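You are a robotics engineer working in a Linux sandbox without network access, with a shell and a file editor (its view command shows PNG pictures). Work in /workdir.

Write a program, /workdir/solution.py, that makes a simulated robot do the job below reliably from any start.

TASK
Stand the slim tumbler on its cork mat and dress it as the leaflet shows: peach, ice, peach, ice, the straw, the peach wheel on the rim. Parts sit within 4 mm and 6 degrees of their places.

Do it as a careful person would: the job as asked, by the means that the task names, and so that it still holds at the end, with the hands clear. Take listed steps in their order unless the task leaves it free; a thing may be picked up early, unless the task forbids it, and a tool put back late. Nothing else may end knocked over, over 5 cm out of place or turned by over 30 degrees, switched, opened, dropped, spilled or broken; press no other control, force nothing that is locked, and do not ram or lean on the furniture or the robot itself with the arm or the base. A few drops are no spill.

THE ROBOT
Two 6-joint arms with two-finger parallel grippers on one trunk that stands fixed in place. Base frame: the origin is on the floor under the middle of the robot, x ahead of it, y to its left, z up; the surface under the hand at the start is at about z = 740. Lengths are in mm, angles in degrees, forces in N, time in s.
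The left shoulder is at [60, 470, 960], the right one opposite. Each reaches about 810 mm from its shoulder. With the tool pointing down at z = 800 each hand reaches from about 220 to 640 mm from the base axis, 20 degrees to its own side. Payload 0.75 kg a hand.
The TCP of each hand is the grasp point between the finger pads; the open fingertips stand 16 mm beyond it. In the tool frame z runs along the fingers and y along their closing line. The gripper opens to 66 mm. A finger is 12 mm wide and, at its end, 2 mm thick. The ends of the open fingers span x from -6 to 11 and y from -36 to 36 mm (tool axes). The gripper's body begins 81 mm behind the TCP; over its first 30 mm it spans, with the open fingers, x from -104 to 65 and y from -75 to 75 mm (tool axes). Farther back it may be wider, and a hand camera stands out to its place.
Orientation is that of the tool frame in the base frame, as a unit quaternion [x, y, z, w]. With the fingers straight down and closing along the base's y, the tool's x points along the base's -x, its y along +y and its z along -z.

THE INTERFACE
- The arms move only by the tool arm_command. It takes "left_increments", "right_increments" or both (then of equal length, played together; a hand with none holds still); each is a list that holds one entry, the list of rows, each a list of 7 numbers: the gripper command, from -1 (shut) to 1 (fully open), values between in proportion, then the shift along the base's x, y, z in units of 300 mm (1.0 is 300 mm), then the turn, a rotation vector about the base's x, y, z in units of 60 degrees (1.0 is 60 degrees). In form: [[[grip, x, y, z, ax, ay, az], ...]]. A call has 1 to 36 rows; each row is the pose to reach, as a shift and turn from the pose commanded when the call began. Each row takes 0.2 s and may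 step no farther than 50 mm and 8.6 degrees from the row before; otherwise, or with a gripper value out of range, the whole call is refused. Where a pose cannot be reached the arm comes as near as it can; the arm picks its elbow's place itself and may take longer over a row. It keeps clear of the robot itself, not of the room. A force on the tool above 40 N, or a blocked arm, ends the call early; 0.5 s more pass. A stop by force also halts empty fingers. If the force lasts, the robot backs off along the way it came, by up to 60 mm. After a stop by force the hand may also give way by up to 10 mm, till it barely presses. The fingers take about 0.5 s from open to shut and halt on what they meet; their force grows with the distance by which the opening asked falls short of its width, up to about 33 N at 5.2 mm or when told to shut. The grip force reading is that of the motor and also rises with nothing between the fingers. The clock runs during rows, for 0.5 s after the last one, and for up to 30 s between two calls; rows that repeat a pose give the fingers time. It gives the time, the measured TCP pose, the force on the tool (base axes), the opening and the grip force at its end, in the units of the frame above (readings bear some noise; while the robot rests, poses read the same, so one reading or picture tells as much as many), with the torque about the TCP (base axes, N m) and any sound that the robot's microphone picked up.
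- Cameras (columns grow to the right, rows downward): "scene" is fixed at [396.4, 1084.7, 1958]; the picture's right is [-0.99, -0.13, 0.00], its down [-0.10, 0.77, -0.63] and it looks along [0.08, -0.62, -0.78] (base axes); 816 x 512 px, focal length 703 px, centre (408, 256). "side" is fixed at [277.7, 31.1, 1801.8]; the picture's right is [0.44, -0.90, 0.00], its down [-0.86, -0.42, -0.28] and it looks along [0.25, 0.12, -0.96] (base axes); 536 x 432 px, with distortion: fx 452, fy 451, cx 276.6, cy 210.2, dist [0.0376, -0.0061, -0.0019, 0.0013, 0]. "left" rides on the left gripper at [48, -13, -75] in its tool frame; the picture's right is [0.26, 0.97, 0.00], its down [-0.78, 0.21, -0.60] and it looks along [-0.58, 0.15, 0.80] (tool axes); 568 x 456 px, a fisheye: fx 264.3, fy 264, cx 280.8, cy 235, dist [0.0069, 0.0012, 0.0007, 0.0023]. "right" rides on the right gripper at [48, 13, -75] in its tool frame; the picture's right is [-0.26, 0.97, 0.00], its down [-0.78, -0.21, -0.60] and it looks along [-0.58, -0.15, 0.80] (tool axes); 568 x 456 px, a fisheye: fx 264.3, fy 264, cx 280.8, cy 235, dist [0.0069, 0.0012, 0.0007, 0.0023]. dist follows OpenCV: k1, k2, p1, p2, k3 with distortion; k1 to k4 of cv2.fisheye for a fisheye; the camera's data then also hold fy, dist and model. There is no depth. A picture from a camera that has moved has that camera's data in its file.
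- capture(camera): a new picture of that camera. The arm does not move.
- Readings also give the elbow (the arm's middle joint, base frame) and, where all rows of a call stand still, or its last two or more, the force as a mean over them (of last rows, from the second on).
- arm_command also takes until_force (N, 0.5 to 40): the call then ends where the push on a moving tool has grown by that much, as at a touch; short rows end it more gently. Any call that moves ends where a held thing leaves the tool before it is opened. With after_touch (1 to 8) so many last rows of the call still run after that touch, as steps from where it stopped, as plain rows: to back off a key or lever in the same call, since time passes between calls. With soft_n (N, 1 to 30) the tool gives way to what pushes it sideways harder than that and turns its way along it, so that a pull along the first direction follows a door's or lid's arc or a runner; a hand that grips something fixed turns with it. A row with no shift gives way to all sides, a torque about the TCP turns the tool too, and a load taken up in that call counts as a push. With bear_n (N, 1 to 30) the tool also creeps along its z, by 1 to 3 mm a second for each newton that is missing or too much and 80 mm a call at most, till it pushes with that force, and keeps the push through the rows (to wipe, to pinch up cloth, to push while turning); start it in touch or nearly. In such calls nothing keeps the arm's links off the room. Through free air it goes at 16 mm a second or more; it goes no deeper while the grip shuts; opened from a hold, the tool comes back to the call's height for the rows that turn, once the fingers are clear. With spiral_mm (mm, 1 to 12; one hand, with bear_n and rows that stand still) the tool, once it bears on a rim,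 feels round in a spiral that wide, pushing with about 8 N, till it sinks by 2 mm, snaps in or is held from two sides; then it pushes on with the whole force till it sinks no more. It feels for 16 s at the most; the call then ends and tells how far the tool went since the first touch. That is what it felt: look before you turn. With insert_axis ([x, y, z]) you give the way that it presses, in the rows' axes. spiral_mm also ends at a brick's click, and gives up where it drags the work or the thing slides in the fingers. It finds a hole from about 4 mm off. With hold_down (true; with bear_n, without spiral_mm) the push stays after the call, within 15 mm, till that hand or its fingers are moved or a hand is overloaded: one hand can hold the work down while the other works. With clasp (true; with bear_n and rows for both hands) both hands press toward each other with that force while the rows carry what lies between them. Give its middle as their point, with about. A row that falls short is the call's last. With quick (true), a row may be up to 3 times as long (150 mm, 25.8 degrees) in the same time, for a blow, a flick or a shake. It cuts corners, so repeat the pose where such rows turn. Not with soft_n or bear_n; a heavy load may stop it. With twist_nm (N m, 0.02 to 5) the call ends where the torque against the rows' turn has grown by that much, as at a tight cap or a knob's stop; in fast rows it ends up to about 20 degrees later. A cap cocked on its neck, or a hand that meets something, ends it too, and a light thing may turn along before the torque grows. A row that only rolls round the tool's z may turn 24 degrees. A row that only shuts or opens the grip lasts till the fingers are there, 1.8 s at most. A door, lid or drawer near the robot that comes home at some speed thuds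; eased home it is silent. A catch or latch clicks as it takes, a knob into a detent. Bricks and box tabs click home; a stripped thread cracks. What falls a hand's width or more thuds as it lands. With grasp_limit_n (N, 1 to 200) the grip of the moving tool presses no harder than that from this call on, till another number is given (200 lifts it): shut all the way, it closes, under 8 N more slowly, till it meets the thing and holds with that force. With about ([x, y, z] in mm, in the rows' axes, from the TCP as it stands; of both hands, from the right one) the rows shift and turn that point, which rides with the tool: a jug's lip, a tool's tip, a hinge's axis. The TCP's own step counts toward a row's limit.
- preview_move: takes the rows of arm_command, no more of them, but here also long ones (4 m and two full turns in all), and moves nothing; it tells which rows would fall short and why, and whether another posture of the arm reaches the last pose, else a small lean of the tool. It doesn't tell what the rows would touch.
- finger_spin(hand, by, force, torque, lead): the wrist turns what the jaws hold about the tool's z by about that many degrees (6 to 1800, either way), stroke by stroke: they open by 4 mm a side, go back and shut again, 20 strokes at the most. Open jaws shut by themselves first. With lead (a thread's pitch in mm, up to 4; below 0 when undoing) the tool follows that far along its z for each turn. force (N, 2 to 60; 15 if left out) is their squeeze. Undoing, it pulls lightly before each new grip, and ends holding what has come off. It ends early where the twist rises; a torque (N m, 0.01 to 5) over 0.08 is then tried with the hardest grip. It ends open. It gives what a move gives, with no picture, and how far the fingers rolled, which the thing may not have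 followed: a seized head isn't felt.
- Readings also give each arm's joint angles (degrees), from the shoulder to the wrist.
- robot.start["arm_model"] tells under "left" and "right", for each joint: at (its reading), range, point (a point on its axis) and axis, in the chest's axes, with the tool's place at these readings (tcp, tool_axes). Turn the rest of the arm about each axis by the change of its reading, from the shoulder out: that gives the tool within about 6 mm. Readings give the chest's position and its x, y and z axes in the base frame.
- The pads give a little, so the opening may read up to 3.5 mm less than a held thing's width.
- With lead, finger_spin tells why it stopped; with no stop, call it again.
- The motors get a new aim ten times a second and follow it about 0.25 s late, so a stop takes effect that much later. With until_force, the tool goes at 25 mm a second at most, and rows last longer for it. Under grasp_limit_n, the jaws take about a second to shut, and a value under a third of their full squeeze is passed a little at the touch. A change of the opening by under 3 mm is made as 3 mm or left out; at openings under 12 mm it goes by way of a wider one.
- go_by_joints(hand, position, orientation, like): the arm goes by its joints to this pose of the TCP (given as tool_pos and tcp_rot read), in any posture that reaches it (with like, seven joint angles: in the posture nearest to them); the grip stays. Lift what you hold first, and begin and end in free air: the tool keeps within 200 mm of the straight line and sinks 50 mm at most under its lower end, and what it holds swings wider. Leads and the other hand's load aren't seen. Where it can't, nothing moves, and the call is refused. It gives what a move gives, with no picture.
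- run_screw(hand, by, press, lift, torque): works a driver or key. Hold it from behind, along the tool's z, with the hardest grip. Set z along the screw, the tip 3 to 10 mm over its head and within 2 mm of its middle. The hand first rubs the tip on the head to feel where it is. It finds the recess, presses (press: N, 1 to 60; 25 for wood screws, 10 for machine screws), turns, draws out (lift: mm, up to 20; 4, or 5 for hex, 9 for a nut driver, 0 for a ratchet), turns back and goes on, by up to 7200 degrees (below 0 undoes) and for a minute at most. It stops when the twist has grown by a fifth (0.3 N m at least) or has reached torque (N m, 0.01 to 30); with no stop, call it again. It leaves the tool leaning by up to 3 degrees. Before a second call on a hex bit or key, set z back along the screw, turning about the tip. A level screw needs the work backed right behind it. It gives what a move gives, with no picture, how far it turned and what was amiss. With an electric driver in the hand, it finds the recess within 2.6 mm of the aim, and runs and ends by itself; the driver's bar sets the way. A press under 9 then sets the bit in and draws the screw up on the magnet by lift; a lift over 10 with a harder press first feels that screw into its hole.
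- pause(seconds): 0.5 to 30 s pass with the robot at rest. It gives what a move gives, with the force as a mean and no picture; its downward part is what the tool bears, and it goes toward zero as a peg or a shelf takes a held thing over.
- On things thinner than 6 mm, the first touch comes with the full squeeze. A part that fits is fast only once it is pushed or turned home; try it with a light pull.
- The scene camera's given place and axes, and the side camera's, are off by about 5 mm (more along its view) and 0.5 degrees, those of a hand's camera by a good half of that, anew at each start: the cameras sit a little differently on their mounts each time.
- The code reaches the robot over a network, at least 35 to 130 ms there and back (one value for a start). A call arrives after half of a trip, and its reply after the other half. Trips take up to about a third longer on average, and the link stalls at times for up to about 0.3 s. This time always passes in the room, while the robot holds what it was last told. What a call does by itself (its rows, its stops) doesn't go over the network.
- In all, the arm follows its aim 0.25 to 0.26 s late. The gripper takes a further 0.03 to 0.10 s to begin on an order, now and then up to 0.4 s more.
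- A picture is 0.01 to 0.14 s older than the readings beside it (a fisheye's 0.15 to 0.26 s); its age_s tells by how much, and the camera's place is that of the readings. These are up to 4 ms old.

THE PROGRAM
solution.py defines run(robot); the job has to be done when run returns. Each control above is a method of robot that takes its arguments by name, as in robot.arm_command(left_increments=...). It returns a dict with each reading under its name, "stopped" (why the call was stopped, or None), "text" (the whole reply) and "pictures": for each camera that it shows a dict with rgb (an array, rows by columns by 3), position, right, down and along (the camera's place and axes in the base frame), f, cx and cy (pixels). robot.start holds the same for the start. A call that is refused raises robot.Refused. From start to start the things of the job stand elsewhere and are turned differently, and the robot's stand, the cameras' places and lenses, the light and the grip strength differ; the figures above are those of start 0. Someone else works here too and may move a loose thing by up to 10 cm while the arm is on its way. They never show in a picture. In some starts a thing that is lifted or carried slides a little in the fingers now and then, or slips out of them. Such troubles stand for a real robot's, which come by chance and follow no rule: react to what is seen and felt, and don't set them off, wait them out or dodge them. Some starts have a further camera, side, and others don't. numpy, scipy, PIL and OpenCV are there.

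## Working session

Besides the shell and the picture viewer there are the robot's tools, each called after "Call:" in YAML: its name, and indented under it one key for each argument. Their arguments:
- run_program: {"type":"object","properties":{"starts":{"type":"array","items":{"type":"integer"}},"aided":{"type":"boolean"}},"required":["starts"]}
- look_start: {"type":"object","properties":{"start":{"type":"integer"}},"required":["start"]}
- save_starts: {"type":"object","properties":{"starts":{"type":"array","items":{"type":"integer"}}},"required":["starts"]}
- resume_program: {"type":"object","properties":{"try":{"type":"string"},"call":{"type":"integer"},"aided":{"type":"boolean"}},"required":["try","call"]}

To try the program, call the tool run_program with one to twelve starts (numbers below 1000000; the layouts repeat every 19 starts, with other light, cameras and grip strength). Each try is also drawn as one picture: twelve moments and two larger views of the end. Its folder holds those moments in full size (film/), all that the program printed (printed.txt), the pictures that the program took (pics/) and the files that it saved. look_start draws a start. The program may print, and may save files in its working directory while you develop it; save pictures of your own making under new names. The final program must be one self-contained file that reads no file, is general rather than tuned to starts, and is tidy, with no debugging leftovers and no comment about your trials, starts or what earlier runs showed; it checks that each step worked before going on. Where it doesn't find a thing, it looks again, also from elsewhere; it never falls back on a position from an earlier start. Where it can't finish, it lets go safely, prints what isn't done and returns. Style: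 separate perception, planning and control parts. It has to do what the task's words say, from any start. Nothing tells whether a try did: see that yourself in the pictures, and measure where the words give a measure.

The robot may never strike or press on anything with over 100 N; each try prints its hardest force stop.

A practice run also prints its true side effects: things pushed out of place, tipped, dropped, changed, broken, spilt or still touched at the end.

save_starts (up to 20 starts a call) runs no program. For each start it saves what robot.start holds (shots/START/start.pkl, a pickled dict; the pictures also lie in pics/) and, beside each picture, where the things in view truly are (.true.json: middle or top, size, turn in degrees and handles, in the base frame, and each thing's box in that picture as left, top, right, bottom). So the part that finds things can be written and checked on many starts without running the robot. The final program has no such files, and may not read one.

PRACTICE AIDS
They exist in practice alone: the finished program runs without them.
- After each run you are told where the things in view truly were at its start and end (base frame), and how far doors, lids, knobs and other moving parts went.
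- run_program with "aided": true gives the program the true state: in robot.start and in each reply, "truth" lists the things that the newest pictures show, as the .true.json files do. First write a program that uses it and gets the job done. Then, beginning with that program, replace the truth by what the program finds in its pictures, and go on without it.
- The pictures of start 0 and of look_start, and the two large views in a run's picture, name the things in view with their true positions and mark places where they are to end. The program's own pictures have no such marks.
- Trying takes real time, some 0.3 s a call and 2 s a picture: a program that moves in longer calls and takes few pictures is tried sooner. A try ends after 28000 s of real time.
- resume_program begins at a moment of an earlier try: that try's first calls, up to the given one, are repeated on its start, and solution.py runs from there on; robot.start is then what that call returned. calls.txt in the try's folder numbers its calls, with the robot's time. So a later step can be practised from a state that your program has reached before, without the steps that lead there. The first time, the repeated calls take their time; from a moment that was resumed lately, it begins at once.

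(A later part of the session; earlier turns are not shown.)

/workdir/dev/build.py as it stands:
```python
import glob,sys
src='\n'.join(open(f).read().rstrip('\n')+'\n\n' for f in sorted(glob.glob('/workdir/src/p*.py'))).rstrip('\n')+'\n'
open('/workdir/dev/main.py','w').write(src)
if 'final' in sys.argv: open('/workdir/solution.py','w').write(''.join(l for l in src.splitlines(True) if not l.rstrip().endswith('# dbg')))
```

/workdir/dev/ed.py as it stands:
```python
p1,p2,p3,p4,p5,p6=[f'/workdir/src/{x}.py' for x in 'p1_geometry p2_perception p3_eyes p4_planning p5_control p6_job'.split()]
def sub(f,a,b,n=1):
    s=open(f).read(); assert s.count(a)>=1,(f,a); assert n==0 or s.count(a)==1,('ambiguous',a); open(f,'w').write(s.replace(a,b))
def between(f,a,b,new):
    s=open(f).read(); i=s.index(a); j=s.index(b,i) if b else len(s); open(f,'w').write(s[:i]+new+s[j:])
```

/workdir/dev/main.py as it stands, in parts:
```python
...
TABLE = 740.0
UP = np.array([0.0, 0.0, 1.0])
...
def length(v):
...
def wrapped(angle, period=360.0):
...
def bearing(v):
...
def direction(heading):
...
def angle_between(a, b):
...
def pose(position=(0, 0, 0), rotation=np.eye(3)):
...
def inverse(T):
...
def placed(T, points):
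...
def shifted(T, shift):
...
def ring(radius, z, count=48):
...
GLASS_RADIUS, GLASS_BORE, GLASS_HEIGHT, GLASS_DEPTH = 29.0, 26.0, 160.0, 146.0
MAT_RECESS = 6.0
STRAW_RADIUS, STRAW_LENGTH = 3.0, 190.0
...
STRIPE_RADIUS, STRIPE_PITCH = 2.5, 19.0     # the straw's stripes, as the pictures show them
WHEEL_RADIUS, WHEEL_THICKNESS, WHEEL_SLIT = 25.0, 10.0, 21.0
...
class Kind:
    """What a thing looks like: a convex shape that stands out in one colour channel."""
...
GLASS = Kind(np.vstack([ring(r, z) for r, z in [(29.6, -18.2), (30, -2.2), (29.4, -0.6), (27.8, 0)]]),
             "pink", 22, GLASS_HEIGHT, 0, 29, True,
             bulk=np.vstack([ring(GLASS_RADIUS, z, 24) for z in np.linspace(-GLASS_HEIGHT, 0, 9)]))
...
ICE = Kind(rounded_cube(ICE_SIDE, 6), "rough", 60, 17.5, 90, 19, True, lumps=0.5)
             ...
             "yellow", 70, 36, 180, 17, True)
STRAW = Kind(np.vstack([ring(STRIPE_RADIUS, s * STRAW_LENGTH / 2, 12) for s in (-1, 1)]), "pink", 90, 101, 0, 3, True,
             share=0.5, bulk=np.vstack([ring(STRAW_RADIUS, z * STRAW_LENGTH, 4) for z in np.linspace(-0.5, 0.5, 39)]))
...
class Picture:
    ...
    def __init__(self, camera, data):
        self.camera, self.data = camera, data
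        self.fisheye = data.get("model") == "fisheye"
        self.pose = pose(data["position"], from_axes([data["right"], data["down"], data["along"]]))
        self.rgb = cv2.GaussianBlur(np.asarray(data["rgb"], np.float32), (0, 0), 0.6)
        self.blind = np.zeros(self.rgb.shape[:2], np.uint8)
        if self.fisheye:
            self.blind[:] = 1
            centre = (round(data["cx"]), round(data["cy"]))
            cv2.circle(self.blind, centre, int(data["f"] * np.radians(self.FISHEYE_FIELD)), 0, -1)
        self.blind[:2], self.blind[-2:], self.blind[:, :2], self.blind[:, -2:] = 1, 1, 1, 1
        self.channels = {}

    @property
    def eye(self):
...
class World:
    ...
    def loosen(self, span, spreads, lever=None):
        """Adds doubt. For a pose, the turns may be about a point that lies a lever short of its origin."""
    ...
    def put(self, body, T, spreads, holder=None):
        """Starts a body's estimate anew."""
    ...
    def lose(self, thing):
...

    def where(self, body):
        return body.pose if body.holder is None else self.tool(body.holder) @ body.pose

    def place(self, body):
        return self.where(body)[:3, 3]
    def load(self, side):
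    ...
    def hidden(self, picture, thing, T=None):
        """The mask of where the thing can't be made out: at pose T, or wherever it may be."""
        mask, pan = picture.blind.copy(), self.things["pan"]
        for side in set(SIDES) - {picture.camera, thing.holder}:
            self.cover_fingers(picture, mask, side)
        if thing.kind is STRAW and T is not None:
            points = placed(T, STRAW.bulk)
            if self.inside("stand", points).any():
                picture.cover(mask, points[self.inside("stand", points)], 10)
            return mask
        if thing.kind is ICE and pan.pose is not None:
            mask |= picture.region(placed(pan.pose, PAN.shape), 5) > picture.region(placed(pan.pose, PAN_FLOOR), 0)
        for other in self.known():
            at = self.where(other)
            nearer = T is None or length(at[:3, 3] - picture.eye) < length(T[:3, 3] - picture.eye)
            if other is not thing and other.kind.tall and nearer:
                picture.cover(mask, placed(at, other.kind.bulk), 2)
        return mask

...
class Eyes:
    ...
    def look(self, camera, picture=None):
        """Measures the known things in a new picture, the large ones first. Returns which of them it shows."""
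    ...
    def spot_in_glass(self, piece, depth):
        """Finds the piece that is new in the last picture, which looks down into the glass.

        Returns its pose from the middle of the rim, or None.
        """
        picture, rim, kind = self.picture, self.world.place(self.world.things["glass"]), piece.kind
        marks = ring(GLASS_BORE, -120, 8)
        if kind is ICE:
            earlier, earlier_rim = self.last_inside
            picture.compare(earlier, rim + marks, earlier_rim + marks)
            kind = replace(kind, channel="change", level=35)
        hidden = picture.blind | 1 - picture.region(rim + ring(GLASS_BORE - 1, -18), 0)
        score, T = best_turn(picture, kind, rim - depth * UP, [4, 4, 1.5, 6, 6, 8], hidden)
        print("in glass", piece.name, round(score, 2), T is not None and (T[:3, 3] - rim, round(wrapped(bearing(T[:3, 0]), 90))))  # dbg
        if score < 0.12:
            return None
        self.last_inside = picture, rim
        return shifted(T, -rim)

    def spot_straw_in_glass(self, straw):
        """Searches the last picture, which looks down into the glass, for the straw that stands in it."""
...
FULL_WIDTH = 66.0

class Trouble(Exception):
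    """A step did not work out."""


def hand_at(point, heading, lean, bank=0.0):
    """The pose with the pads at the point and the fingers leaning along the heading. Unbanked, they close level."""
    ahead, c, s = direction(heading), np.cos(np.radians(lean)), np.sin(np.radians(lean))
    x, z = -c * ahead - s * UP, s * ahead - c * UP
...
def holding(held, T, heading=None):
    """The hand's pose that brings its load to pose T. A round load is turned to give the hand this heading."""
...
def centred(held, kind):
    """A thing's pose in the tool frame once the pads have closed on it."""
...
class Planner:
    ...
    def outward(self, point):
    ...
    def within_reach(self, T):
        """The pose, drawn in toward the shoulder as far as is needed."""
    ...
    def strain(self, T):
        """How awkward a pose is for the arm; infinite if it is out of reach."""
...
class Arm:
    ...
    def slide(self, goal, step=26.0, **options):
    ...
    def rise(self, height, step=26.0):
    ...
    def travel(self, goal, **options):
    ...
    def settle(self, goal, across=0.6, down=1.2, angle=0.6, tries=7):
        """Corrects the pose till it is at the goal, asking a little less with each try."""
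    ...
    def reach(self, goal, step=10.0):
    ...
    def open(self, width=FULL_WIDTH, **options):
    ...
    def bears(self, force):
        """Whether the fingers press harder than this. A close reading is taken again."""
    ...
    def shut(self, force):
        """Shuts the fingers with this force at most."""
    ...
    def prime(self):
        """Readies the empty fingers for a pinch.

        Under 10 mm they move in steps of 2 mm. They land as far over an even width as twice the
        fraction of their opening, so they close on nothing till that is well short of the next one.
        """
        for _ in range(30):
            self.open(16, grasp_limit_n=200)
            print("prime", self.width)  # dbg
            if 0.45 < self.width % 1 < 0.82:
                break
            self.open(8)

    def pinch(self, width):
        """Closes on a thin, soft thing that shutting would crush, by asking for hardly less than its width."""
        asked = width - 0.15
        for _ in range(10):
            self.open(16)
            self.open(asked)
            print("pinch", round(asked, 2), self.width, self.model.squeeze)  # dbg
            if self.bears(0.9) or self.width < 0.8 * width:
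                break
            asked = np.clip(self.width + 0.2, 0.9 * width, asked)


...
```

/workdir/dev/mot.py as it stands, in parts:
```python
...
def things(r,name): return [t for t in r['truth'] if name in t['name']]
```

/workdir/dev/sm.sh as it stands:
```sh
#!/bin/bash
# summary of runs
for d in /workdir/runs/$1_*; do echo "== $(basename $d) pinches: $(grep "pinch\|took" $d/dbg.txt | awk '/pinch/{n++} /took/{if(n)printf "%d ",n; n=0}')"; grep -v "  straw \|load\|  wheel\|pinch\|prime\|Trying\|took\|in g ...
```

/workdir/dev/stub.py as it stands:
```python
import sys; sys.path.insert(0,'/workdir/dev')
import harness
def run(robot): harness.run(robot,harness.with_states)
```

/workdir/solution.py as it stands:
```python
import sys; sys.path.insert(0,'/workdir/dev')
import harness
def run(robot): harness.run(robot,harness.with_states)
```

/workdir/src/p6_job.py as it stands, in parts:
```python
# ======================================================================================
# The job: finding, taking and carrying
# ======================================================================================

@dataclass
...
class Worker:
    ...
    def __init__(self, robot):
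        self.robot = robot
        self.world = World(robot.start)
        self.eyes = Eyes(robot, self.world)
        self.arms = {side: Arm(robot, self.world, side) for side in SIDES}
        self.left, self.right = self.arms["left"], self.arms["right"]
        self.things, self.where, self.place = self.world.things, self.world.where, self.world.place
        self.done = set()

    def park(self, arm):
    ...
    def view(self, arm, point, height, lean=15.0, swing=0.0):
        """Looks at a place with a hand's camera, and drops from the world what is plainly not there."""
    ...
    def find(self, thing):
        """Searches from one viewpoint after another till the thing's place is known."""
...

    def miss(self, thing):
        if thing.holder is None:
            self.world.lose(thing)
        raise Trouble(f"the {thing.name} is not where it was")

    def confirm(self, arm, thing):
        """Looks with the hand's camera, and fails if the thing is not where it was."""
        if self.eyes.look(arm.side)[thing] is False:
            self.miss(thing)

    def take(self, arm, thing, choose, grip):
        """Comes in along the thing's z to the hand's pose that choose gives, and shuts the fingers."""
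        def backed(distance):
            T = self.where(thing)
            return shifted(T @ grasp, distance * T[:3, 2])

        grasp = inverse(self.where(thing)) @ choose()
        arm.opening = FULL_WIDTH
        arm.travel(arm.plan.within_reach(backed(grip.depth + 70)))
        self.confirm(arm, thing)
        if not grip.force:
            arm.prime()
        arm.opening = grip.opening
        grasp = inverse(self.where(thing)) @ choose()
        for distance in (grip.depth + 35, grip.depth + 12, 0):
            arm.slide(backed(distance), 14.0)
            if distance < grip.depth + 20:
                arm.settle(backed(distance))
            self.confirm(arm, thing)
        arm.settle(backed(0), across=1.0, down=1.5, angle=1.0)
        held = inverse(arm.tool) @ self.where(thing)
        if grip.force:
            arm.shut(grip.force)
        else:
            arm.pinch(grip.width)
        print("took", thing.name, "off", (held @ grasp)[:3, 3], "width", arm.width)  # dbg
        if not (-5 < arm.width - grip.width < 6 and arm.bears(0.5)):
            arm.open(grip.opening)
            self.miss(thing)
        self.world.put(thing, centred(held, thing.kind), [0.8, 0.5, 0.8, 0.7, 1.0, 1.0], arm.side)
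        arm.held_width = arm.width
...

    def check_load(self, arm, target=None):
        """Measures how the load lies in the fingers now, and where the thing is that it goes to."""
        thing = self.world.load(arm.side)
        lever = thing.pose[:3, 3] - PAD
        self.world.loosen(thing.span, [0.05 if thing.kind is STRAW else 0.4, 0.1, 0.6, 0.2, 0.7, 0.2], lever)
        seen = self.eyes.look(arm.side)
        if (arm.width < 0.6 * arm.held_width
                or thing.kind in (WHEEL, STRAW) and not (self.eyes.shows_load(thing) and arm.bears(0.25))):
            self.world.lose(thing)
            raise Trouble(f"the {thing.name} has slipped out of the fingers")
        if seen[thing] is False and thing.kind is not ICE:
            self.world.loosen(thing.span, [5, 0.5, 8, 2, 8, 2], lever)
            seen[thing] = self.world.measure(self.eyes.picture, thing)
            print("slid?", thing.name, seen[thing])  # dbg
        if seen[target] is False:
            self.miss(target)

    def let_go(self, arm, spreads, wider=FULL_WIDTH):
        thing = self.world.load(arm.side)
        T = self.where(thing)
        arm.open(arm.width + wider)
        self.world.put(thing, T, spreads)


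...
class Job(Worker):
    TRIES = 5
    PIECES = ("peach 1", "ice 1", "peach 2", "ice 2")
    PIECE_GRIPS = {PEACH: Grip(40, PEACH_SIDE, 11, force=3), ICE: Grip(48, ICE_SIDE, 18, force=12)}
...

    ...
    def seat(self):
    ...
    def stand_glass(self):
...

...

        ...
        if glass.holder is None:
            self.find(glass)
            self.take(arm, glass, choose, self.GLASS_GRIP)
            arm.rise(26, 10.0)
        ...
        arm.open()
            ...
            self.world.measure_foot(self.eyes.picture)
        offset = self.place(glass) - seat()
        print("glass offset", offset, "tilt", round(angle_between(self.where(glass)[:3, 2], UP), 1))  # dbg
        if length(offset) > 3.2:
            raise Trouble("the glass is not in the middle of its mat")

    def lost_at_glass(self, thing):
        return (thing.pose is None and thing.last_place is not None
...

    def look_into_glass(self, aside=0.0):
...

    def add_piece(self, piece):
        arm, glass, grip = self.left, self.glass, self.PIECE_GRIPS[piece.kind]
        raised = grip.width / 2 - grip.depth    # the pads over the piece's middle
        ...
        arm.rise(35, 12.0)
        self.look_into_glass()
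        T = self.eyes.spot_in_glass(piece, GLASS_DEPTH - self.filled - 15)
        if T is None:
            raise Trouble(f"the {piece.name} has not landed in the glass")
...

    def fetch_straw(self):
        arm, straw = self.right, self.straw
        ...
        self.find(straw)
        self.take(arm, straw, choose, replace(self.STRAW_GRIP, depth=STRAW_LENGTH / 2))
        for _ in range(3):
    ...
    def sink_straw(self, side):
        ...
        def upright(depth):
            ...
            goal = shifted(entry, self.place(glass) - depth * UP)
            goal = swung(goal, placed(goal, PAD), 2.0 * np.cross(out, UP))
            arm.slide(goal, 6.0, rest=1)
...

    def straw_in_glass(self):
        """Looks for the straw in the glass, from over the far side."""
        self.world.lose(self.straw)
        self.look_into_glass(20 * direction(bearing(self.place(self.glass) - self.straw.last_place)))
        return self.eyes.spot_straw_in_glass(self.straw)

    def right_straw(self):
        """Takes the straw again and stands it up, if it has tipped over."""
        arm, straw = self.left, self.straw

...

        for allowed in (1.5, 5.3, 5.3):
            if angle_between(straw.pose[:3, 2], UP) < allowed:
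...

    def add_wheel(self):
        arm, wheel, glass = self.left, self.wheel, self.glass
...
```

```bash
cd /workdir/dev; cat > e3.py <<'EOF'
from ed import *
# Trouble first, and a lost thing has no pose
sub(p4,'''class Trouble(Exception):
    """A step did not work out."""


''','')
sub(p1,'''# ======================================================================================
# Geometry''','''
class Trouble(Exception):
    """A step did not work out."""


# ======================================================================================
# Geometry''')
sub(p2,'''    def where(self, body):
        return''','''    def where(self, body):
        if body.pose is None:
            raise Trouble(f"the {body.name} has gone")
        return''')
sub(p2,'''STRAW = Kind(np.vstack([ring(STRIPE_RADIUS, s * STRAW_LENGTH / 2, 12) for s in (-1, 1)]), "pink", 90, 101,''','''STRAW = Kind(np.vstack([ring(STRIPE_RADIUS, s * STRAW_LENGTH / 2, 12) for s in (-1, 1)]), "pink", 55, 101,''')
sub(p2,'''        self.channels = {}

''','''        white = (np.min(data["rgb"], axis=2) > 250).astype(np.uint8)
        self.glare = cv2.dilate(cv2.erode(white, np.ones((5, 5))), np.ones((9, 9)))
        self.channels = {}

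''')
sub(p2,'''        if thing.kind is ICE and pan.pose''','''        if thing.kind in (GLASS, ICE):
            mask |= picture.glare
        if thing.kind is ICE and pan.pose''')
sub(p3,'if score < 0.12:','if score < (0.12 if piece.kind is ICE else 0.38):')
sub(p5,'0.45 < self.width % 1 < 0.82','0.45 < self.width % 1 < 0.75')
sub(p5,'''        for _ in range(10):
            self.open(16)
            self.open(asked)''','''        for attempt in range(8):
            self.open(16)
            self.open(asked)''')
sub(p5,'self.bears(0.9) or','self.bears(max(0.9 - 0.1 * attempt, 0.5)) or')

sub(p6,'''        self.done = set()
''','''        self.done, self.doubts = set(), {}
''')
between(p6,'    def miss(self','    def check_load','''    def miss(self, thing):
        if thing.holder is None:
            self.world.lose(thing)
        raise Trouble(f"the {thing.name} is not where it was")

    def verify(self, thing, seen):
        """Fails if a thing was missing in a picture, unless it has been found at this place since such a doubt."""
        if seen[thing] is False and length(self.place(thing) - self.doubts.get(thing, 0)) > 8:
            self.doubts[thing] = self.place(thing)
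            self.miss(thing)

    def confirm(self, arm, thing):
        self.verify(thing, self.eyes.look(arm.side))

    def take(self, arm, thing, choose, grip):
        """Comes in to the hand's pose that choose gives, and shuts the fingers.

        The hand comes down from above, but to the straw along the fingers, which keeps it in sight.
        """
        def backed(distance):
            T = self.where(thing) @ grasp
            return shifted(T, distance * (-T[:3, 2] if thing.kind is STRAW else UP))

        grasp = inverse(self.where(thing)) @ choose()
        arm.opening = FULL_WIDTH
        arm.travel(arm.plan.within_reach(backed(grip.depth + 70)))
        self.world.loosen(thing.span, [1.5, 1.5, 0, 0, 0, 0])
        self.confirm(arm, thing)
        if not grip.force:
            arm.prime()
        arm.opening = grip.opening
        grasp = inverse(self.where(thing)) @ choose()
        for distance in (grip.depth + 35, grip.depth + 12, 0):
            arm.slide(backed(distance), 14.0)
            if distance < grip.depth + 20:
                arm.settle(backed(distance))
            self.confirm(arm, thing)
        arm.settle(backed(0), across=1.0, down=1.5, angle=1.0)
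        held = inverse(arm.tool) @ self.where(thing)
        if grip.force:
            arm.shut(grip.force)
        else:
            arm.pinch(grip.width)
        print("took", thing.name, "off", (held @ grasp)[:3, 3], "width", arm.width)  # dbg
        if not (-5 < arm.width - grip.width < 6 and arm.bears(0.4)):
            arm.open(grip.opening)
            arm.slide(backed(grip.depth + 12), 14.0)
            self.miss(thing)
        self.world.put(thing, centred(held, thing.kind), [0.8, 0.5, 0.8, 0.7, 1.0, 1.0], arm.side)
        arm.held_width = arm.width
        if thing.kind is STRAW:
            self.eyes.stripes = None
            self.check_load(arm)

''')
sub(p6,'''        if seen[target] is False:
            self.miss(target)
''','''        self.verify(target, seen)
''')
between(p6,'    def let_go','''

# ======================================================================================
# The job: its steps''','''    def set_down(self, arm):
        """Lowers the load onto a free place of the table and lets go."""
        thing = self.world.load(arm.side)
        height = TABLE + 1 - thing.kind.bulk[:, 2].min()
        points = np.array(list(itertools.product(range(400, 640, 40), range(-200, 640, 40), [height])))
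        options = [(length(point - self.place(thing)) / 20, holding(thing.pose, pose(point), arm.plan.outward(point)))
                   for point in points]
        goal = arm.plan.choose(options, FULL_WIDTH)
        arm.travel(shifted(goal, 20 * UP), level=True)
        arm.reach(goal, 6.0)
        arm.open()
        self.world.lose(thing)
        arm.rise(60)

    def recover(self):
        """Finds out what the hands still hold."""
        for arm in self.arms.values():
            with suppress(Trouble):
                if self.world.load(arm.side) is not None:
                    self.check_load(arm)
            if self.world.load(arm.side) is None and arm.opening < 15:
                arm.open(arm.width + 10)

    def withdraw(self):
        """Empties the hands and takes them clear."""
        for arm in self.arms.values():
            with suppress(Trouble):
                if self.world.load(arm.side) is not None:
                    self.set_down(arm)
                arm.open()
                self.park(arm)
''')
sub(p6,'TRIES = 5','TRIES = 8')
sub(p6,'''    def lost_at_glass(self''','''    def find_glass(self):
        """Finds the glass, and stands it back on its mat if it has been moved off."""
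        self.find(self.glass)
        if self.world.load("left") is None and self.glass_offset() > 6:
            self.view(self.left, self.place(self.mat), 290)
            if self.glass_offset() > 6:
                self.stand_glass()

    def glass_offset(self):
        self.find(self.mat)
        return length((self.place(self.glass) - self.seat())[:2])

    def lost_at_glass(self''')
sub(p6,'''        offset = self.place(glass) - seat()
        print("glass offset", offset, "tilt", round(angle_between(self.where(glass)[:3, 2], UP), 1))  # dbg
        if length(offset) > 3.2:''','''        print("glass offset", self.place(glass) - seat())  # dbg
        if length(self.place(glass) - seat()) > 3.2:''')
sub(p6,'''    def add_piece(self, piece):
''','''    def has_landed(self, piece):
        """Looks for the piece in the glass, and notes how it lies."""
        self.look_into_glass()
        T = self.eyes.spot_in_glass(piece, GLASS_DEPTH - self.filled - 15)
        if T is not None:
            self.filled += 30.5
            self.obstacles.append((placed(T, piece.kind.shape), 1.5 if piece.kind is ICE else 0.0))
            self.done.add(piece)
        return T is not None

    def add_piece(self, piece):
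''')
sub(p6,'''        self.find(glass)
        if piece.holder is None:''','''        self.find_glass()
        if self.lost_at_glass(piece) and self.has_landed(piece):
            return
        if piece.holder is None:''')
between(p6,'''        self.look_into_glass()
        T = self.eyes.spot_in_glass(piece, GLASS_DEPTH - self.filled - 15)
        if T is None:''','    def fetch_straw','''        if not self.has_landed(piece):
            raise Trouble(f"the {piece.name} has not landed in the glass")

''')
sub(p6,'replace(self.STRAW_GRIP, depth=STRAW_LENGTH / 2)','self.STRAW_GRIP')
sub(p6,'2.0 * np.cross(out, UP)','(1.8 + depth / 60) * np.cross(out, UP)')
sub(p6,'for allowed in (1.5, 5.3, 5.3):','for allowed in (1.5, 4.5, 4.5, 4.5, 5.0):')
between(p6,'    def straw_in_glass','    def right_straw','''    def straw_in_glass(self):
        """Looks for the straw in the glass, from over the far side."""
        straw = self.straw
        near = straw.last_place if straw.pose is None else self.place(straw)
        self.look_into_glass(20 * direction(bearing(self.place(self.glass) - near)))
        self.world.lose(straw)
        return self.eyes.spot_straw_in_glass(straw)

''')
sub(p6,'''        self.find(glass)
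        if not (self.lost_at_glass(straw)''','''        self.find_glass()
        if not (self.lost_at_glass(straw)''')
between(p6,'    def add_wheel',None,'''    def wheel_is_seated(self):
        T = self.where(self.wheel)
        offset = T[:3, 3] - self.place(self.glass)
        error = length([length(offset[:2]) - RIM_RADIUS, offset[2] - WHEEL_RADIUS + WHEEL_SLIT])
        askew = angle_between(np.cross(offset, UP), T[:3, 1])
        print("wheel seat", round(length(offset[:2]), 1), round(offset[2], 1), round(wrapped(bearing(T[:3, 0]) - bearing(offset), 180), 1), round(min(askew, 180 - askew), 1))  # dbg
        return error < 3.5 and min(askew, 180 - askew) < 5.5

    def add_wheel(self):
        arm, wheel, glass = self.left, self.wheel, self.glass

        def on_rim(side, height):
            return self.place(glass) + RIM_RADIUS * direction(side) + (WHEEL_RADIUS - WHEEL_SLIT + height) * UP

        def places(held):
            opposite = bearing(self.place(glass) - self.place(self.straw))
            return [(abs(side - opposite) / 6, holding(held, pose(on_rim(side, 0)), side + flip), side, side + flip)
                    for side, flip in itertools.product(opposite + np.arange(-90, 91, 15), (0, 180))]

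        def choose():
            T, options = self.where(wheel), []
            for lean in range(0, 50, 5):
                grasp = hand_at(12 * UP, 0, lean)
                cost = abs(lean - 22) / 3 + min(cost + arm.plan.strain(shifted(at, 45 * UP))
                                                for cost, at, *_ in places(inverse(grasp)) if cost < 6)
                options += [(min(cost, 50), T @ hand_at(12 * UP, flip, lean)) for flip in (0, 180)]
            return arm.plan.choose(options, 30, [wheel, glass], rise=40)

        def over_rim(height):
            return holding(wheel.pose, pose(on_rim(side, height)), heading)

        self.find_glass()
        if self.straw.pose is None and not self.straw_in_glass():
            raise Trouble("the straw does not show in the glass")
        if wheel.holder is None:
            self.find(wheel)
            self.take(arm, wheel, choose, self.WHEEL_GRIP)
            arm.rise(40, 8.0)
        self.check_load(arm)
        _, side, heading = arm.plan.choose(places(wheel.pose), 22, [glass], rise=45)
        arm.travel(over_rim(45))
        for height in (27, 27, 13, 4):
            self.check_load(arm, glass)
            arm.reach(over_rim(height), 5.0)
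            print("  wheel", height, wheel.pose[:3, 3], round(wheel.fit.visible, 2), round(wheel.fit.support, 2))  # dbg
        self.check_load(arm)
        if self.place(wheel)[2] > on_rim(side, 9)[2]:
            arm.rise(25, 8.0)
            raise Trouble("the wheel's slit has not taken the rim")
        arm.slide(over_rim(-1.5), 3.0)
        seated = self.where(wheel)
        arm.open(arm.width + 10)
        self.world.put(wheel, seated, [1.5, 1.5, 1.5, 0.7, 0.7, 2])
        arm.rise(35, 8.0)
        arm.open()
        self.confirm(arm, wheel)
        self.look_into_glass()
        self.confirm(arm, wheel)
        if not self.wheel_is_seated():
            raise Trouble("the wheel does not sit right on the rim")

    def inspect(self):
        """Tells what has come out of place since its step was done."""
        if not self.straw_in_glass() or angle_between(self.straw.pose[:3, 2], UP) > 6:
            print("Not done: the straw does not stand upright.")
        if self.glass_offset() > 4:
            print("Not done: the glass is not in the middle of its mat.")

    def complete(self, step):
        self.doubts.clear()
        for _ in range(self.TRIES):
            try:
                step()
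                return True
            except Trouble as trouble:
                print(f"Trying again, as {trouble}.")
                self.recover()
        return False

    def steps(self):
        pieces = [(name, partial(self.add_piece, self.things[name])) for name in self.PIECES]
        return [("the survey", self.survey), ("the glass on its mat", self.stand_glass), *pieces,
                ("the straw", self.add_straw), ("the wheel", self.add_wheel), ("the last look", self.inspect)]

    def run(self):
        steps = self.steps()
        for index, (title, step) in enumerate(steps):
            if not self.complete(step):
                print("Not done:", ", ".join(title for title, _ in steps[index:]))
                break
        self.withdraw()
        self.eyes.look("scene")  # dbg


def run(robot):
    Job(robot).run()
''')
sub(p2,'MAT_RECESS = 6.0','RIM_RADIUS, MAT_RECESS = 27.6, 6.0')
EOF
python e3.py; cd ..; python dev/build.py; python -c "
import sys; sys.path.insert(0,'dev'); import main"; grep -n "\.pose\b" src/p6_job.py | head -50
```

```text
44:                    if thing.pose is None:
59:        if thing.pose is None and not any(self.search(thing)):
70:                if home.pose is not None:
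72:                yield thing.pose is not None
88:            if self.HOMES[thing.kind] == home.name and thing.pose is None and thing not in self.done:
151:        lever = thing.pose[:3, 3] - PAD
169:        options = [(length(point - self.place(thing)) / 20, holding(thing.pose, pose(point), arm.plan.outward(point)))
228:            return holding(glass.pose, pose(seat() + height * UP), arm.plan.outward(seat()))
268:        return (thing.pose is None and thing.last_place is not None
301:            return holding(piece.pose, pose(self.place(glass) + height * UP), arm.plan.outward(self.place(glass)))
341:        giver.travel(holding(straw.pose, meeting, 90))
362:            return holding(straw.pose, pose(centre), arm.plan.outward(centre))
374:        start, slid = straw.pose, 0.0
381:            before, slid = slid, placed(inverse(start), PAD)[2] - placed(inverse(straw.pose), PAD)[2]
407:        near = straw.last_place if straw.pose is None else self.place(straw)
423:            if angle_between(straw.pose[:3, 2], UP) < allowed:
482:            return holding(wheel.pose, pose(on_rim(side, height)), heading)
485:        if self.straw.pose is None and not self.straw_in_glass():
492:        _, side, heading = arm.plan.choose(places(wheel.pose), 22, [glass], rise=45)
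497:            print("  wheel", height, wheel.pose[:3, 3], round(wheel.fit.visible, 2), round(wheel.fit.support, 2))  # dbg
516:        if not self.straw_in_glass() or angle_between(self.straw.pose[:3, 2], UP) > 6:
```

```bash
cd /workdir; sed -i 's/options, 30, \[wheel, glass\], rise=40/options, 30, [wheel], rise=40/' src/p6_job.py; python dev/build.py; cp dev/stub.py solution.py; cat runs/05[3-8]*/dbg.txt | awk '/load straw/{print $4}' | sort -n | head -8 | tr '\n' ' '
```

```text
0.29 0.29 0.29 0.29 0.3 0.3 0.3 0.3 
```

Call:
run_program:
  starts: [16,18,13,19,20,21,22,23]
  aided: true

```text
start 16: the program ran to its end; ended at 546 s after 437 calls; force stops 0; side effects: none; picture: runs/059_start16/film.png
truly, at the start (base frame, mm): rimmed cork mat middle [563.0, 256.0, 745.0], turned -78.0 degrees; slim sugared tumbler middle [534.0, 423.0, 820.0], turned -75.0 degrees; peach piece middle [352.0, 108.0, 764.0], turned -56.0 degrees; ice block middle [624.0, 615.0, 760.0], turned -75.0 degrees; peach piece middle [415.0, 85.0, 764.0], turned -76.0 degrees; ice block middle [631.0, 556.0, 760.0], turned -89.0 degrees; peach wheel middle [415.0, 20.0, 786.0], turned -68.0 degrees; striped straw middle [513.0, -105.0, 841.0], turned -88.0 degrees; garnish board middle [396.0, 66.0, 761.0], turned -68.0 degrees; wooden straw stand middle [511.0, -104.0, 765.0], turned -88.0 degrees
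truly, at the end (base frame, mm): rimmed cork mat middle [563.0, 256.0, 745.0], turned -78.0 degrees; slim sugared tumbler middle [560.0, 257.0, 825.0], turned -89.0 degrees; peach piece middle [557.0, 251.0, 831.0], turned -119.0 degrees; ice block middle [559.0, 250.0, 863.0], turned -100.0 degrees; peach piece middle [559.0, 254.0, 773.0], turned -85.0 degrees; ice block middle [557.0, 260.0, 803.0], turned -134.0 degrees; peach wheel middle [541.0, 237.0, 909.0], turned 44.0 degrees; striped straw middle [566.0, 279.0, 854.0], turned 14.0 degrees; peach cube middle [349.0, -549.0, 753.0], turned -105.0 degrees; cocktail cherry middle [396.0, -561.0, 753.0], turned -78.0 degrees; wooden straw stand middle [512.0, -104.0, 765.0], turned -88.0 degrees; square fruit dish middle [366.0, -579.0, 746.0], turned -105.0 degrees; steel ice pan middle [629.0, 587.0, 746.0], turned -83.0 degrees; peach cube middle [383.0, -609.0, 753.0], turned -87.0 degrees
calls 437 pics 110 cpu 31

start 18: the program ran to its end; ended at 668 s after 515 calls; force stops 0; side effects: none; picture: runs/059_start18/film.png
truly, at the start (base frame, mm): rimmed cork mat middle [580.0, 237.0, 745.0], turned -85.0 degrees; slim sugared tumbler middle [715.0, 357.0, 820.0], turned -101.0 degrees; peach piece middle [406.0, 132.0, 764.0], turned -76.0 degrees; ice block middle [571.0, 639.0, 760.0], turned -93.0 degrees; peach piece middle [458.0, 89.0, 764.0], turned -96.0 degrees; ice block middle [559.0, 580.0, 760.0], turned -107.0 degrees; peach wheel middle [435.0, 28.0, 786.0], turned -88.0 degrees; striped straw middle [494.0, -111.0, 841.0], turned -79.0 degrees; garnish board middle [434.0, 78.0, 761.0], turned -88.0 degrees; wooden straw stand middle [491.0, -110.0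, 765.0], turned -79.0 degrees; steel ice pan middle [567.0, 610.0, 746.0], turned -101.0 degrees
truly, at the end (base frame, mm): rimmed cork mat middle [580.0, 237.0, 745.0], turned -85.0 degrees; slim sugared tumbler middle [579.0, 238.0, 825.0], turned -116.0 degrees; peach piece middle [578.0, 244.0, 831.0], turned 9.0 degrees; ice block middle [576.0, 242.0, 862.0], turned -110.0 degrees; peach piece middle [579.0, 241.0, 773.0], turned -15.0 degrees; ice block middle [586.0, 237.0, 803.0], turned 163.0 degrees; peach wheel middle [569.0, 264.0, 909.0], turned -70.0 degrees; striped straw middle [584.0, 217.0, 854.0], turned 11.0 degrees; peach cube middle [349.0, -548.0, 753.0], turned -105.0 degrees; steel ice pan middle [567.0, 610.0, 746.0], turned -101.0 degrees; cocktail cherry middle [396.0, -561.0, 753.0], turned -78.0 degrees; wooden straw stand middle [491.0, -110.0, 765.0], turned -79.0 degrees; square fruit dish middle [366.0, -579.0, 746.0], turned -105.0 degrees; peach cube middle [384.0, -609.0, 753.0], turned -87.0 degrees
[26] slid? glass False
[28] slid? glass False
[31] slid? glass False
[33] slid? glass False
calls 515 pics 134 cpu 41

start 13: the program ran to its end; ended at 554 s after 451 calls; force stops 0; side effects: none; picture: runs/059_start13/film.png
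truly, at the start (base frame, mm): rimmed cork mat middle [545.0, 230.0, 745.0], turned -102.0 degrees; slim sugared tumbler middle [651.0, 373.0, 820.0], turned -78.0 degrees; peach piece middle [421.0, 115.0, 764.0], turned -111.0 degrees; ice block middle [672.0, 588.0, 760.0], turned -81.0 degrees; peach piece middle [438.0, 50.0, 764.0], turned -131.0 degrees; ice block middle [672.0, 529.0, 760.0], turned -95.0 degrees; peach wheel middle [384.0, 13.0, 786.0], turned -123.0 degrees; striped straw middle [499.0, -150.0, 841.0], turned -106.0 degrees; garnish board middle [412.0, 55.0, 761.0], turned -123.0 degrees; wooden straw stand middle [497.0, -148.0, 765.0], turned -106.0 degrees
truly, at the end (base frame, mm): rimmed cork mat middle [545.0, 230.0, 745.0], turned -102.0 degrees; slim sugared tumbler middle [545.0, 229.0, 825.0], turned -95.0 degrees; peach piece middle [540.0, 227.0, 831.0], turned -119.0 degrees; ice block middle [539.0, 231.0, 862.0], turned -116.0 degrees; peach piece middle [540.0, 226.0, 773.0], turned -55.0 degrees; ice block middle [551.0, 234.0, 803.0], turned -156.0 degrees; peach wheel middle [530.0, 252.0, 909.0], turned -52.0 degrees; striped straw middle [563.0, 219.0, 853.0], turned -26.0 degrees; wooden straw stand middle [497.0, -148.0, 765.0], turned -106.0 degrees; peach cube middle [349.0, -549.0, 753.0], turned -105.0 degrees; cocktail cherry middle [396.0, -561.0, 753.0], turned -78.0 degrees; square fruit dish middle [366.0, -579.0, 746.0], turned -105.0 degrees; peach cube middle [383.0, -609.0, 753.0], turned -87.0 degrees; steel ice pan middle [674.0, 560.0, 746.0], turned -89.0 degrees
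[447] Not done: the straw does not stand upright.
calls 451 pics 110 cpu 32

start 19: the program ran to its end; ended at 569 s after 477 calls; force stops 0; side effects: none; picture: runs/059_start19/film.png
truly, at the start (base frame, mm): rimmed cork mat middle [588.0, 239.0, 745.0], turned -75.0 degrees; slim sugared tumbler middle [538.0, 382.0, 820.0], turned -92.0 degrees; peach piece middle [418.0, 125.0, 764.0], turned -91.0 degrees; ice block middle [677.0, 501.0, 760.0], turned -112.0 degrees; peach piece middle [456.0, 70.0, 764.0], turned -111.0 degrees; ice block middle [647.0, 450.0, 760.0], turned -126.0 degrees; peach wheel middle [418.0, 17.0, 786.0], turned -103.0 degrees; striped straw middle [611.0, -86.0, 841.0], turned -90.0 degrees; garnish board middle [430.0, 66.0, 761.0], turned -103.0 degrees; wooden straw stand middle [609.0, -84.0, 765.0], turned -90.0 degrees
truly, at the end (base frame, mm): rimmed cork mat middle [588.0, 239.0, 745.0], turned -75.0 degrees; slim sugared tumbler middle [588.0, 240.0, 825.0], turned -105.0 degrees; peach piece middle [580.0, 242.0, 832.0], turned -115.0 degrees; ice block middle [582.0, 242.0, 863.0], turned -98.0 degrees; peach piece middle [586.0, 244.0, 773.0], turned -7.0 degrees; ice block middle [590.0, 241.0, 803.0], turned 163.0 degrees; peach wheel middle [562.0, 246.0, 909.0], turned -15.0 degrees; striped straw middle [610.0, 234.0, 854.0], turned 13.0 degrees; peach cube middle [349.0, -548.0, 753.0], turned -105.0 degrees; cocktail cherry middle [396.0, -561.0, 753.0], turned -78.0 degrees; square fruit dish middle [366.0, -579.0, 746.0], turned -105.0 degrees; peach cube middle [384.0, -609.0, 753.0], turned -87.0 degrees; steel ice pan middle [665.0, 476.0, 746.0], turned -120.0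 degrees; wooden straw stand middle [609.0, -84.0, 765.0], turned -90.0 degrees
[463] slid? wheel True
calls 477 pics 103 cpu 30

start 20: the program ran to its end; ended at 724 s after 606 calls; force stops 0; side effects: none; picture: runs/059_start20/film.png
truly, at the start (base frame, mm): rimmed cork mat middle [581.0, 267.0, 745.0], turned -120.0 degrees; slim sugared tumbler middle [449.0, 379.0, 820.0], turned -112.0 degrees; peach piece middle [429.0, 144.0, 764.0], turned -115.0 degrees; ice block middle [605.0, 595.0, 760.0], turned -78.0 degrees; peach piece middle [442.0, 78.0, 764.0], turned -135.0 degrees; ice block middle [609.0, 535.0, 760.0], turned -92.0 degrees; peach wheel middle [387.0, 45.0, 786.0], turned -127.0 degrees; striped straw middle [571.0, -100.0, 841.0], turned -68.0 degrees; garnish board middle [416.0, 85.0, 761.0], turned -127.0 degrees; wooden straw stand middle [568.0, -100.0, 765.0], turned -68.0 degrees
truly, at the end (base frame, mm): rimmed cork mat middle [579.0, 267.0, 745.0], turned -121.0 degrees; slim sugared tumbler middle [579.0, 266.0, 825.0], turned -120.0 degrees; ice block middle [583.0, 270.0, 862.0], turned -113.0 degrees; ice block middle [576.0, 259.0, 803.0], turned -131.0 degrees; peach wheel middle [606.0, 263.0, 909.0], turned -5.0 degrees; striped straw middle [556.0, 271.0, 854.0], turned 14.0 degrees; peach cube middle [349.0, -549.0, 753.0], turned -105.0 degrees; cocktail cherry middle [396.0, -561.0, 753.0], turned -78.0 degrees; steel ice pan middle [610.0, 567.0, 746.0], turned -86.0 degrees; square fruit dish middle [366.0, -579.0, 746.0], turned -105.0 degrees; peach cube middle [383.0, -609.0, 753.0], turned -87.0 degrees; wooden straw stand middle [568.0, -100.0, 765.0], turned -68.0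 degrees
[39] Trying again, as the glass is not where it was.
[271] Trying again, as the glass is not where it was.
[436] Trying again, as the glass is not where it was.
[509] Trying again, as the straw has slipped out of the fingers.
calls 606 pics 133 cpu 40

start 21: the program ran to its end; ended at 650 s after 539 calls; force stops 0; side effects: none; picture: runs/059_start21/film.png
truly, at the start (base frame, mm): rimmed cork mat middle [547.0, 239.0, 745.0], turned -102.0 degrees; slim sugared tumbler middle [469.0, 361.0, 820.0], turned -86.0 degrees; peach piece middle [451.0, 75.0, 764.0], turned -128.0 degrees; ice block middle [571.0, 510.0, 760.0], turned -110.0 degrees; peach piece middle [449.0, 8.0, 764.0], turned -148.0 degrees; ice block middle [543.0, 458.0, 760.0], turned -124.0 degrees; peach wheel middle [387.0, -12.0, 786.0], turned -140.0 degrees; striped straw middle [626.0, -135.0, 841.0], turned -140.0 degrees; garnish board middle [425.0, 20.0, 761.0], turned -140.0 degrees; steel ice pan middle [559.0, 484.0, 746.0], turned -118.0 degrees; wooden straw stand middle [626.0, -132.0, 765.0], turned -140.0 degrees
truly, at the end (base frame, mm): rimmed cork mat middle [547.0, 239.0, 745.0], turned -102.0 degrees; slim sugared tumbler middle [548.0, 239.0, 825.0], turned -96.0 degrees; peach piece middle [543.0, 242.0, 832.0], turned -145.0 degrees; ice block middle [542.0, 240.0, 863.0], turned -109.0 degrees; peach piece middle [544.0, 239.0, 773.0], turned -95.0 degrees; ice block middle [554.0, 235.0, 802.0], turned 144.0 degrees; peach wheel middle [526.0, 224.0, 909.0], turned 35.0 degrees; striped straw middle [566.0, 250.0, 854.0], turned -46.0 degrees; steel ice pan middle [559.0, 484.0, 746.0], turned -118.0 degrees;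 peach cube middle [349.0, -549.0, 753.0], turned -105.0 degrees; cocktail cherry middle [396.0, -561.0, 753.0], turned -78.0 degrees; square fruit dish middle [366.0, -579.0, 746.0], turned -105.0 degrees; peach cube middle [383.0, -609.0, 753.0], turned -87.0 degrees; wooden straw stand middle [627.0, -132.0, 765.0], turned -140.0 degrees
calls 539 pics 131 cpu 43

start 22: the program ran to its end; ended at 612 s after 502 calls; force stops 0; side effects: none; picture: runs/059_start22/film.png
truly, at the start (base frame, mm): rimmed cork mat middle [563.0, 213.0, 745.0], turned -118.0 degrees; slim sugared tumbler middle [519.0, 400.0, 820.0], turned -82.0 degrees; peach piece middle [405.0, 117.0, 764.0], turned -127.0 degrees; ice block middle [598.0, 549.0, 760.0], turned -62.0 degrees; peach piece middle [403.0, 49.0, 764.0], turned -147.0 degrees; ice block middle [618.0, 493.0, 760.0], turned -76.0 degrees; peach wheel middle [342.0, 29.0, 786.0], turned -139.0 degrees; striped straw middle [495.0, -83.0, 841.0], turned -134.0 degrees; garnish board middle [380.0, 62.0, 761.0], turned -139.0 degrees; wooden straw stand middle [494.0, -80.0, 765.0], turned -134.0 degrees; steel ice pan middle [610.0, 523.0, 746.0], turned -70.0 degrees
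truly, at the end (base frame, mm): rimmed cork mat middle [563.0, 213.0, 745.0], turned -118.0 degrees; slim sugared tumbler middle [561.0, 214.0, 825.0], turned -100.0 degrees; peach piece middle [564.0, 208.0, 831.0], turned -146.0 degrees; ice block middle [556.0, 219.0, 803.0], turned -61.0 degrees; peach piece middle [559.0, 211.0, 773.0], turned -58.0 degrees; ice block middle [560.0, 208.0, 862.0], turned -114.0 degrees; peach wheel middle [538.0, 200.0, 909.0], turned 30.0 degrees; striped straw middle [571.0, 234.0, 854.0], turned -62.0 degrees; peach cube middle [349.0, -549.0, 753.0], turned -105.0 degrees; steel ice pan middle [610.0, 523.0, 746.0], turned -70.0 degrees; cocktail cherry middle [396.0, -561.0, 753.0], turned -78.0 degrees; square fruit dish middle [366.0, -579.0, 746.0], turned -105.0 degrees; wooden straw stand middle [494.0, -80.0, 765.0], turned -134.0 degrees; peach cube middle [383.0, -609.0, 753.0], turned -87.0 degrees
[301] Trying again, as the straw is not where it was.
calls 502 pics 116 cpu 34

start 23: the program ran to its end; ended at 581 s after 480 calls; force stops 0; side effects: none; picture: runs/059_start23/film.png
truly, at the start (base frame, mm): rimmed cork mat middle [574.0, 240.0, 745.0], turned -114.0 degrees; slim sugared tumbler middle [685.0, 383.0, 820.0], turned -123.0 degrees; peach piece middle [458.0, 144.0, 764.0], turned -99.0 degrees; ice block middle [592.0, 536.0, 760.0], turned -95.0 degrees; peach piece middle [489.0, 84.0, 764.0], turned -119.0 degrees; ice block middle [578.0, 478.0, 760.0], turned -109.0 degrees; peach wheel middle [444.0, 37.0, 786.0], turned -111.0 degrees; striped straw middle [574.0, -179.0, 841.0], turned -74.0 degrees; garnish board middle [462.0, 84.0, 761.0], turned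 -111.0 degrees; wooden straw stand middle [571.0, -178.0, 765.0], turned -74.0 degrees
truly, at the end (base frame, mm): rimmed cork mat middle [574.0, 239.0, 745.0], turned -114.0 degrees; slim sugared tumbler middle [574.0, 238.0, 825.0], turned -139.0 degrees; peach piece middle [569.0, 243.0, 830.0], turned -127.0 degrees; ice block middle [573.0, 244.0, 861.0], turned -108.0 degrees; peach piece middle [581.0, 243.0, 773.0], turned 124.0 degrees; ice block middle [580.0, 235.0, 802.0], turned 152.0 degrees; peach wheel middle [578.0, 265.0, 909.0], turned -93.0 degrees; striped straw middle [563.0, 219.0, 854.0], turned 11.0 degrees; steel ice pan middle [587.0, 508.0, 746.0], turned -103.0 degrees; peach cube middle [349.0, -549.0, 753.0], turned -105.0 degrees; wooden straw stand middle [573.0, -180.0, 765.0], turned -74.0 degrees; cocktail cherry middle [396.0, -561.0, 753.0], turned -78.0 degrees; square fruit dish middle [366.0, -579.0, 746.0], turned -105.0 degrees; peach cube middle [383.0, -609.0, 753.0], turned -87.0 degrees
[418] Trying again, as no pose is in reach and clear.
calls 480 pics 116 cpu 33
```

```bash
cd /workdir; ./dev/sm.sh 059; python dev/sthist.py 059
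```

```text
== 059_start13 pinches: 1 1 2 1 
[43] glass offset [ 1.8 -0.4 -0.4];[219] gone mat 0.44;[287] gap 316.0 [5.5 5.1 4.1 8.8];[350] straw in glass 0.25 4.5 [ 14.9 -15.2 -51.3];[384] straw in glass 0.23 1.2 [ 13.9 -16.7 -51. ];[445] wheel seat 27.2 3.1 3.2 3.2;[447] straw in glass 0.27 7.6 [ 18. -10.9 -51.8];[447] Not done: the straw does not stand upright.;
TRUE glass [0.0, -1.0, 0.0] p6/z773/t91 i8/z803/t87 p5/z831/t10 i6/z862/t17 straw r21 az-29 z853 t7 wheel r27 az123 z909 t0 yaw5
== 059_start16 pinches: 1 1 2 1 
[37] glass offset [-1.1 1.2 -0.6];[278] gap 24.0 [5.5 5.9 5.8 4.2];[336] straw in glass 0.24 6.4 [ 15.4 15.2 -51.6];[377] straw in glass 0.23 0.3 [ 6.1 22.2 -51. ];[431] wheel seat 27.4 3.2 -0.5 0.5;[433] straw in glass 0.24 0.3 [ 4.5 22.6 -51. ];
TRUE glass [-3.0, 1.0, 0.0] p3/z773/t91 i4/z803/t99 p7/z831/t95 i7/z863/t21 straw r23 az75 z854 t0 wheel r28 az-134 z909 t0 yaw-2
== 059_start18 pinches: 1 1 1 1 2 1 1 
[3] gone glass 0.4;[41] glass offset [-0.1 0.8 0.2];[233] gone board 0.29;[282] gap 268.0 [13.3 6.9 9.1 4.8];[331] straw in glass 0.11 5.3 [ 0.8 -22.1 -51.4];[359] straw in glass 0.23 6.1 [-16. -13.1 -51.5];[394] straw in glass 0.25 9.7 [-13. -14.7 -52.4];[426] straw in glass 0.24 11.2 [-11.7 -14.1 -52.8];[455] straw in glass 0.12 1.2 [ 7.5 -20.3 -51. ];[509] wheel seat 27.8 4.0 -1.0 1.2;[511] straw in glass 0.2 0.9 [ 7.1 -21.8 -51. ];
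TRUE glass [-1.0, 1.0, 0.0] p3/z773/t91 i7/z803/t89 p6/z831/t101 i5/z862/t16 straw r22 az-77 z854 t0 wheel r28 az111 z909 t0 yaw-1
== 059_start19 pinches: 4 1 1 
[43] glass offset [-0.9 0.4 -0.8];[320] gap 344.0 [ 8.1 4.8 10.6 10.1];[415] straw in glass 0.22 0.3 [ 22.2 -5.8 -51. ];[471] wheel seat 27.2 2.8 -0.1 0.5;[473] straw in glass 0.22 0.3 [ 22.2 -5.8 -51. ];
TRUE glass [0.0, 1.0, 0.0] p4/z773/t0 i2/z803/t87 p8/z832/t10 i6/z863/t13 straw r23 az-15 z854 t0 wheel r27 az167 z909 t0 yaw-2
== 059_start20 pinches: 1 2 1 1 
[87] glass offset [-0.4 -0.6 -0.5];[89] gone board 0.49;[418] gap 164.0 [2.7 3.8 4.1 7.3];[440] gap 164.0 [2.7 3.8 4.1 7.3];[512] straw in glass 0.2 1.9 [-21.8 2. -51.1];[539] straw in glass 0.17 1.8 [-20.3 1.6 -51. ];[600] wheel seat 27.7 5.3 0.3 0.3;[602] straw in glass 0.23 0.9 [-22.6 4. -51. ];
TRUE glass [0.0, -1.0, 0.0] p6/z773/t91 i8/z803/t172 p6/z832/t93 i6/z862/t3 straw r24 az168 z854 t0 wheel r27 az-6 z909 t0 yaw1
== 059_start21 pinches: 1 1 1 2 1 1 1 
[46] glass offset [-0.7 0.5 -0.3];[290] gap 32.0 [4.7 5.2 4.7 3.9];[347] straw in glass 0.28 8.7 [ 17.9 6.9 -52.1];[376] straw in glass 0.25 10.7 [ 17.7 6.2 -52.7];[407] straw in glass 0.22 5.9 [ 3.5 21.6 -51.5];[436] straw in glass 0.23 9.7 [ 2.9 19.4 -52.4];[470] straw in glass 0.26 1.5 [ 18.2 12.2 -51. ];[533] wheel seat 26.7 3.1 -0.0 0.3;[535] straw in glass 0.28 1.5 [ 18.6 11.6 -51. ];
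TRUE glass [1.0, 0.0, 0.0] p4/z773/t92 i7/z802/t3 p6/z832/t10 i6/z863/t15 straw r21 az31 z854 t2 wheel r27 az-146 z909 t0 yaw1
== 059_start22 pinches: 1 3 1 1 1 
[38] glass offset [-0.7 1.7 -0.7];[335] gap 36.0 [9. 6.4 5.6 7.4];[390] straw in glass 0.24 9.2 [ 18.6 7.3 -52.2];[440] straw in glass 0.23 0.9 [ 11.5 19.9 -51. ];[496] wheel seat 27.0 3.1 -2.6 2.7;[498] straw in glass 0.24 0.3 [ 10.5 20.4 -51. ];
TRUE glass [-2.0, 1.0, 0.0] p4/z773/t0 i7/z803/t87 p7/z831/t10 i6/z862/t14 straw r22 az63 z854 t0 wheel r27 az-149 z909 t0 yaw-1
== 059_start23 pinches: 1 1 1 1 
[48] glass offset [ 1.3 -1. -0.5];[307] gap 244.0 [11.1 3. 9.2 7.2];[363] straw in glass 0.2 0.3 [-11.9 -19.6 -51. ];[474] wheel seat 26.5 2.8 4.7 4.7;[476] straw in glass 0.19 0.3 [-11.3 -20.1 -51. ];
TRUE glass [0.0, -1.0, 0.0] p9/z773/t92 i7/z802/t86 p7/z830/t8 i6/z861/t12 straw r22 az-120 z854 t0 wheel r27 az82 z909 t0 yaw5
059_start13 335:H(21,-47,30)t4 344:H(20,-49,30)t4 349:f(20,-45,29)t5 373:H(21,-47,29)t5 378:H(21,-61,29)t0 383:f(21,-53,29)t2 430:f(21,-29,28)t7
059_start16 324:H(19,51,29)t5 330:H(21,55,29)t4 335:f(22,43,28)t6 362:H(21,43,29)t6 369:H(22,72,29)t1 376:f(23,75,29)t0
059_start18 319:H(22,-106,29)t2 321:H(22,-103,29)t3 325:H(23,-103,32)t3 330:f(21,-90,28)t6 350:H(21,-90,29)t6 353:H(18,-109,30)t1 358:f(21,-141,29)t5 384:H(21,-141,29)t6 388:H(19,-99,29)t2 393:f(19,-133,28)t9 416:H(19,-126,28)t11 419:H(22,-85,29)t1 425:f(19,-129,28)t11 444:H(18,-128,28)t11 449:H(22,-72,30)t1 454:f(22,-74,29)t1 497:f(22,-74,29)t0 500:f(22,-77,29)t0
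059_start19 396:H(21,-17,29)t1 400:H(20,-18,29)t2 407:H(21,-17,31)t1 414:f(23,-15,29)t0 462:f(24,-15,29)t0 467:f(23,-15,29)t0
059_start20 511:f(23,175,29)t2 530:H(23,178,30)t2 533:H(19,174,30)t3 538:f(20,174,29)t3 584:f(19,171,29)t3 591:f(19,174,29)t3 596:f(24,168,29)t0
059_start21 335:H(20,49,29)t4 337:H(21,47,29)t4 341:H(22,47,33)t5 346:f(18,22,28)t9 367:H(20,24,29)t9 370:H(21,65,29)t2 375:f(18,19,27)t11 396:H(18,19,27)t12 400:H(23,61,29)t1 406:f(20,79,28)t5 408:f(21,85,28)t7 427:H(19,84,29)t8 430:H(21,49,29)t3 435:f(18,77,27)t9 437:f(18,81,28)t10 460:H(17,77,28)t10 464:H(21,31,31)t2 469:f(22,34,29)t2 529:f(21,31,29)t2
059_start22 378:H(21,55,29)t3 381:H(21,59,29)t2 384:H(22,58,29)t2 389:f(19,21,28)t10 427:H(19,21,29)t10 434:H(23,61,29)t1 439:f(23,59,29)t1 484:f(23,67,29)t1 487:f(22,63,29)t0
059_start23 350:H(21,-121,29)t1 354:H(21,-121,30)t1 357:H(22,-124,29)t1 362:f(23,-119,29)t0 407:f(22,-120,29)t0 460:f(22,-122,29)t0 465:f(22,-120,29)t0
```

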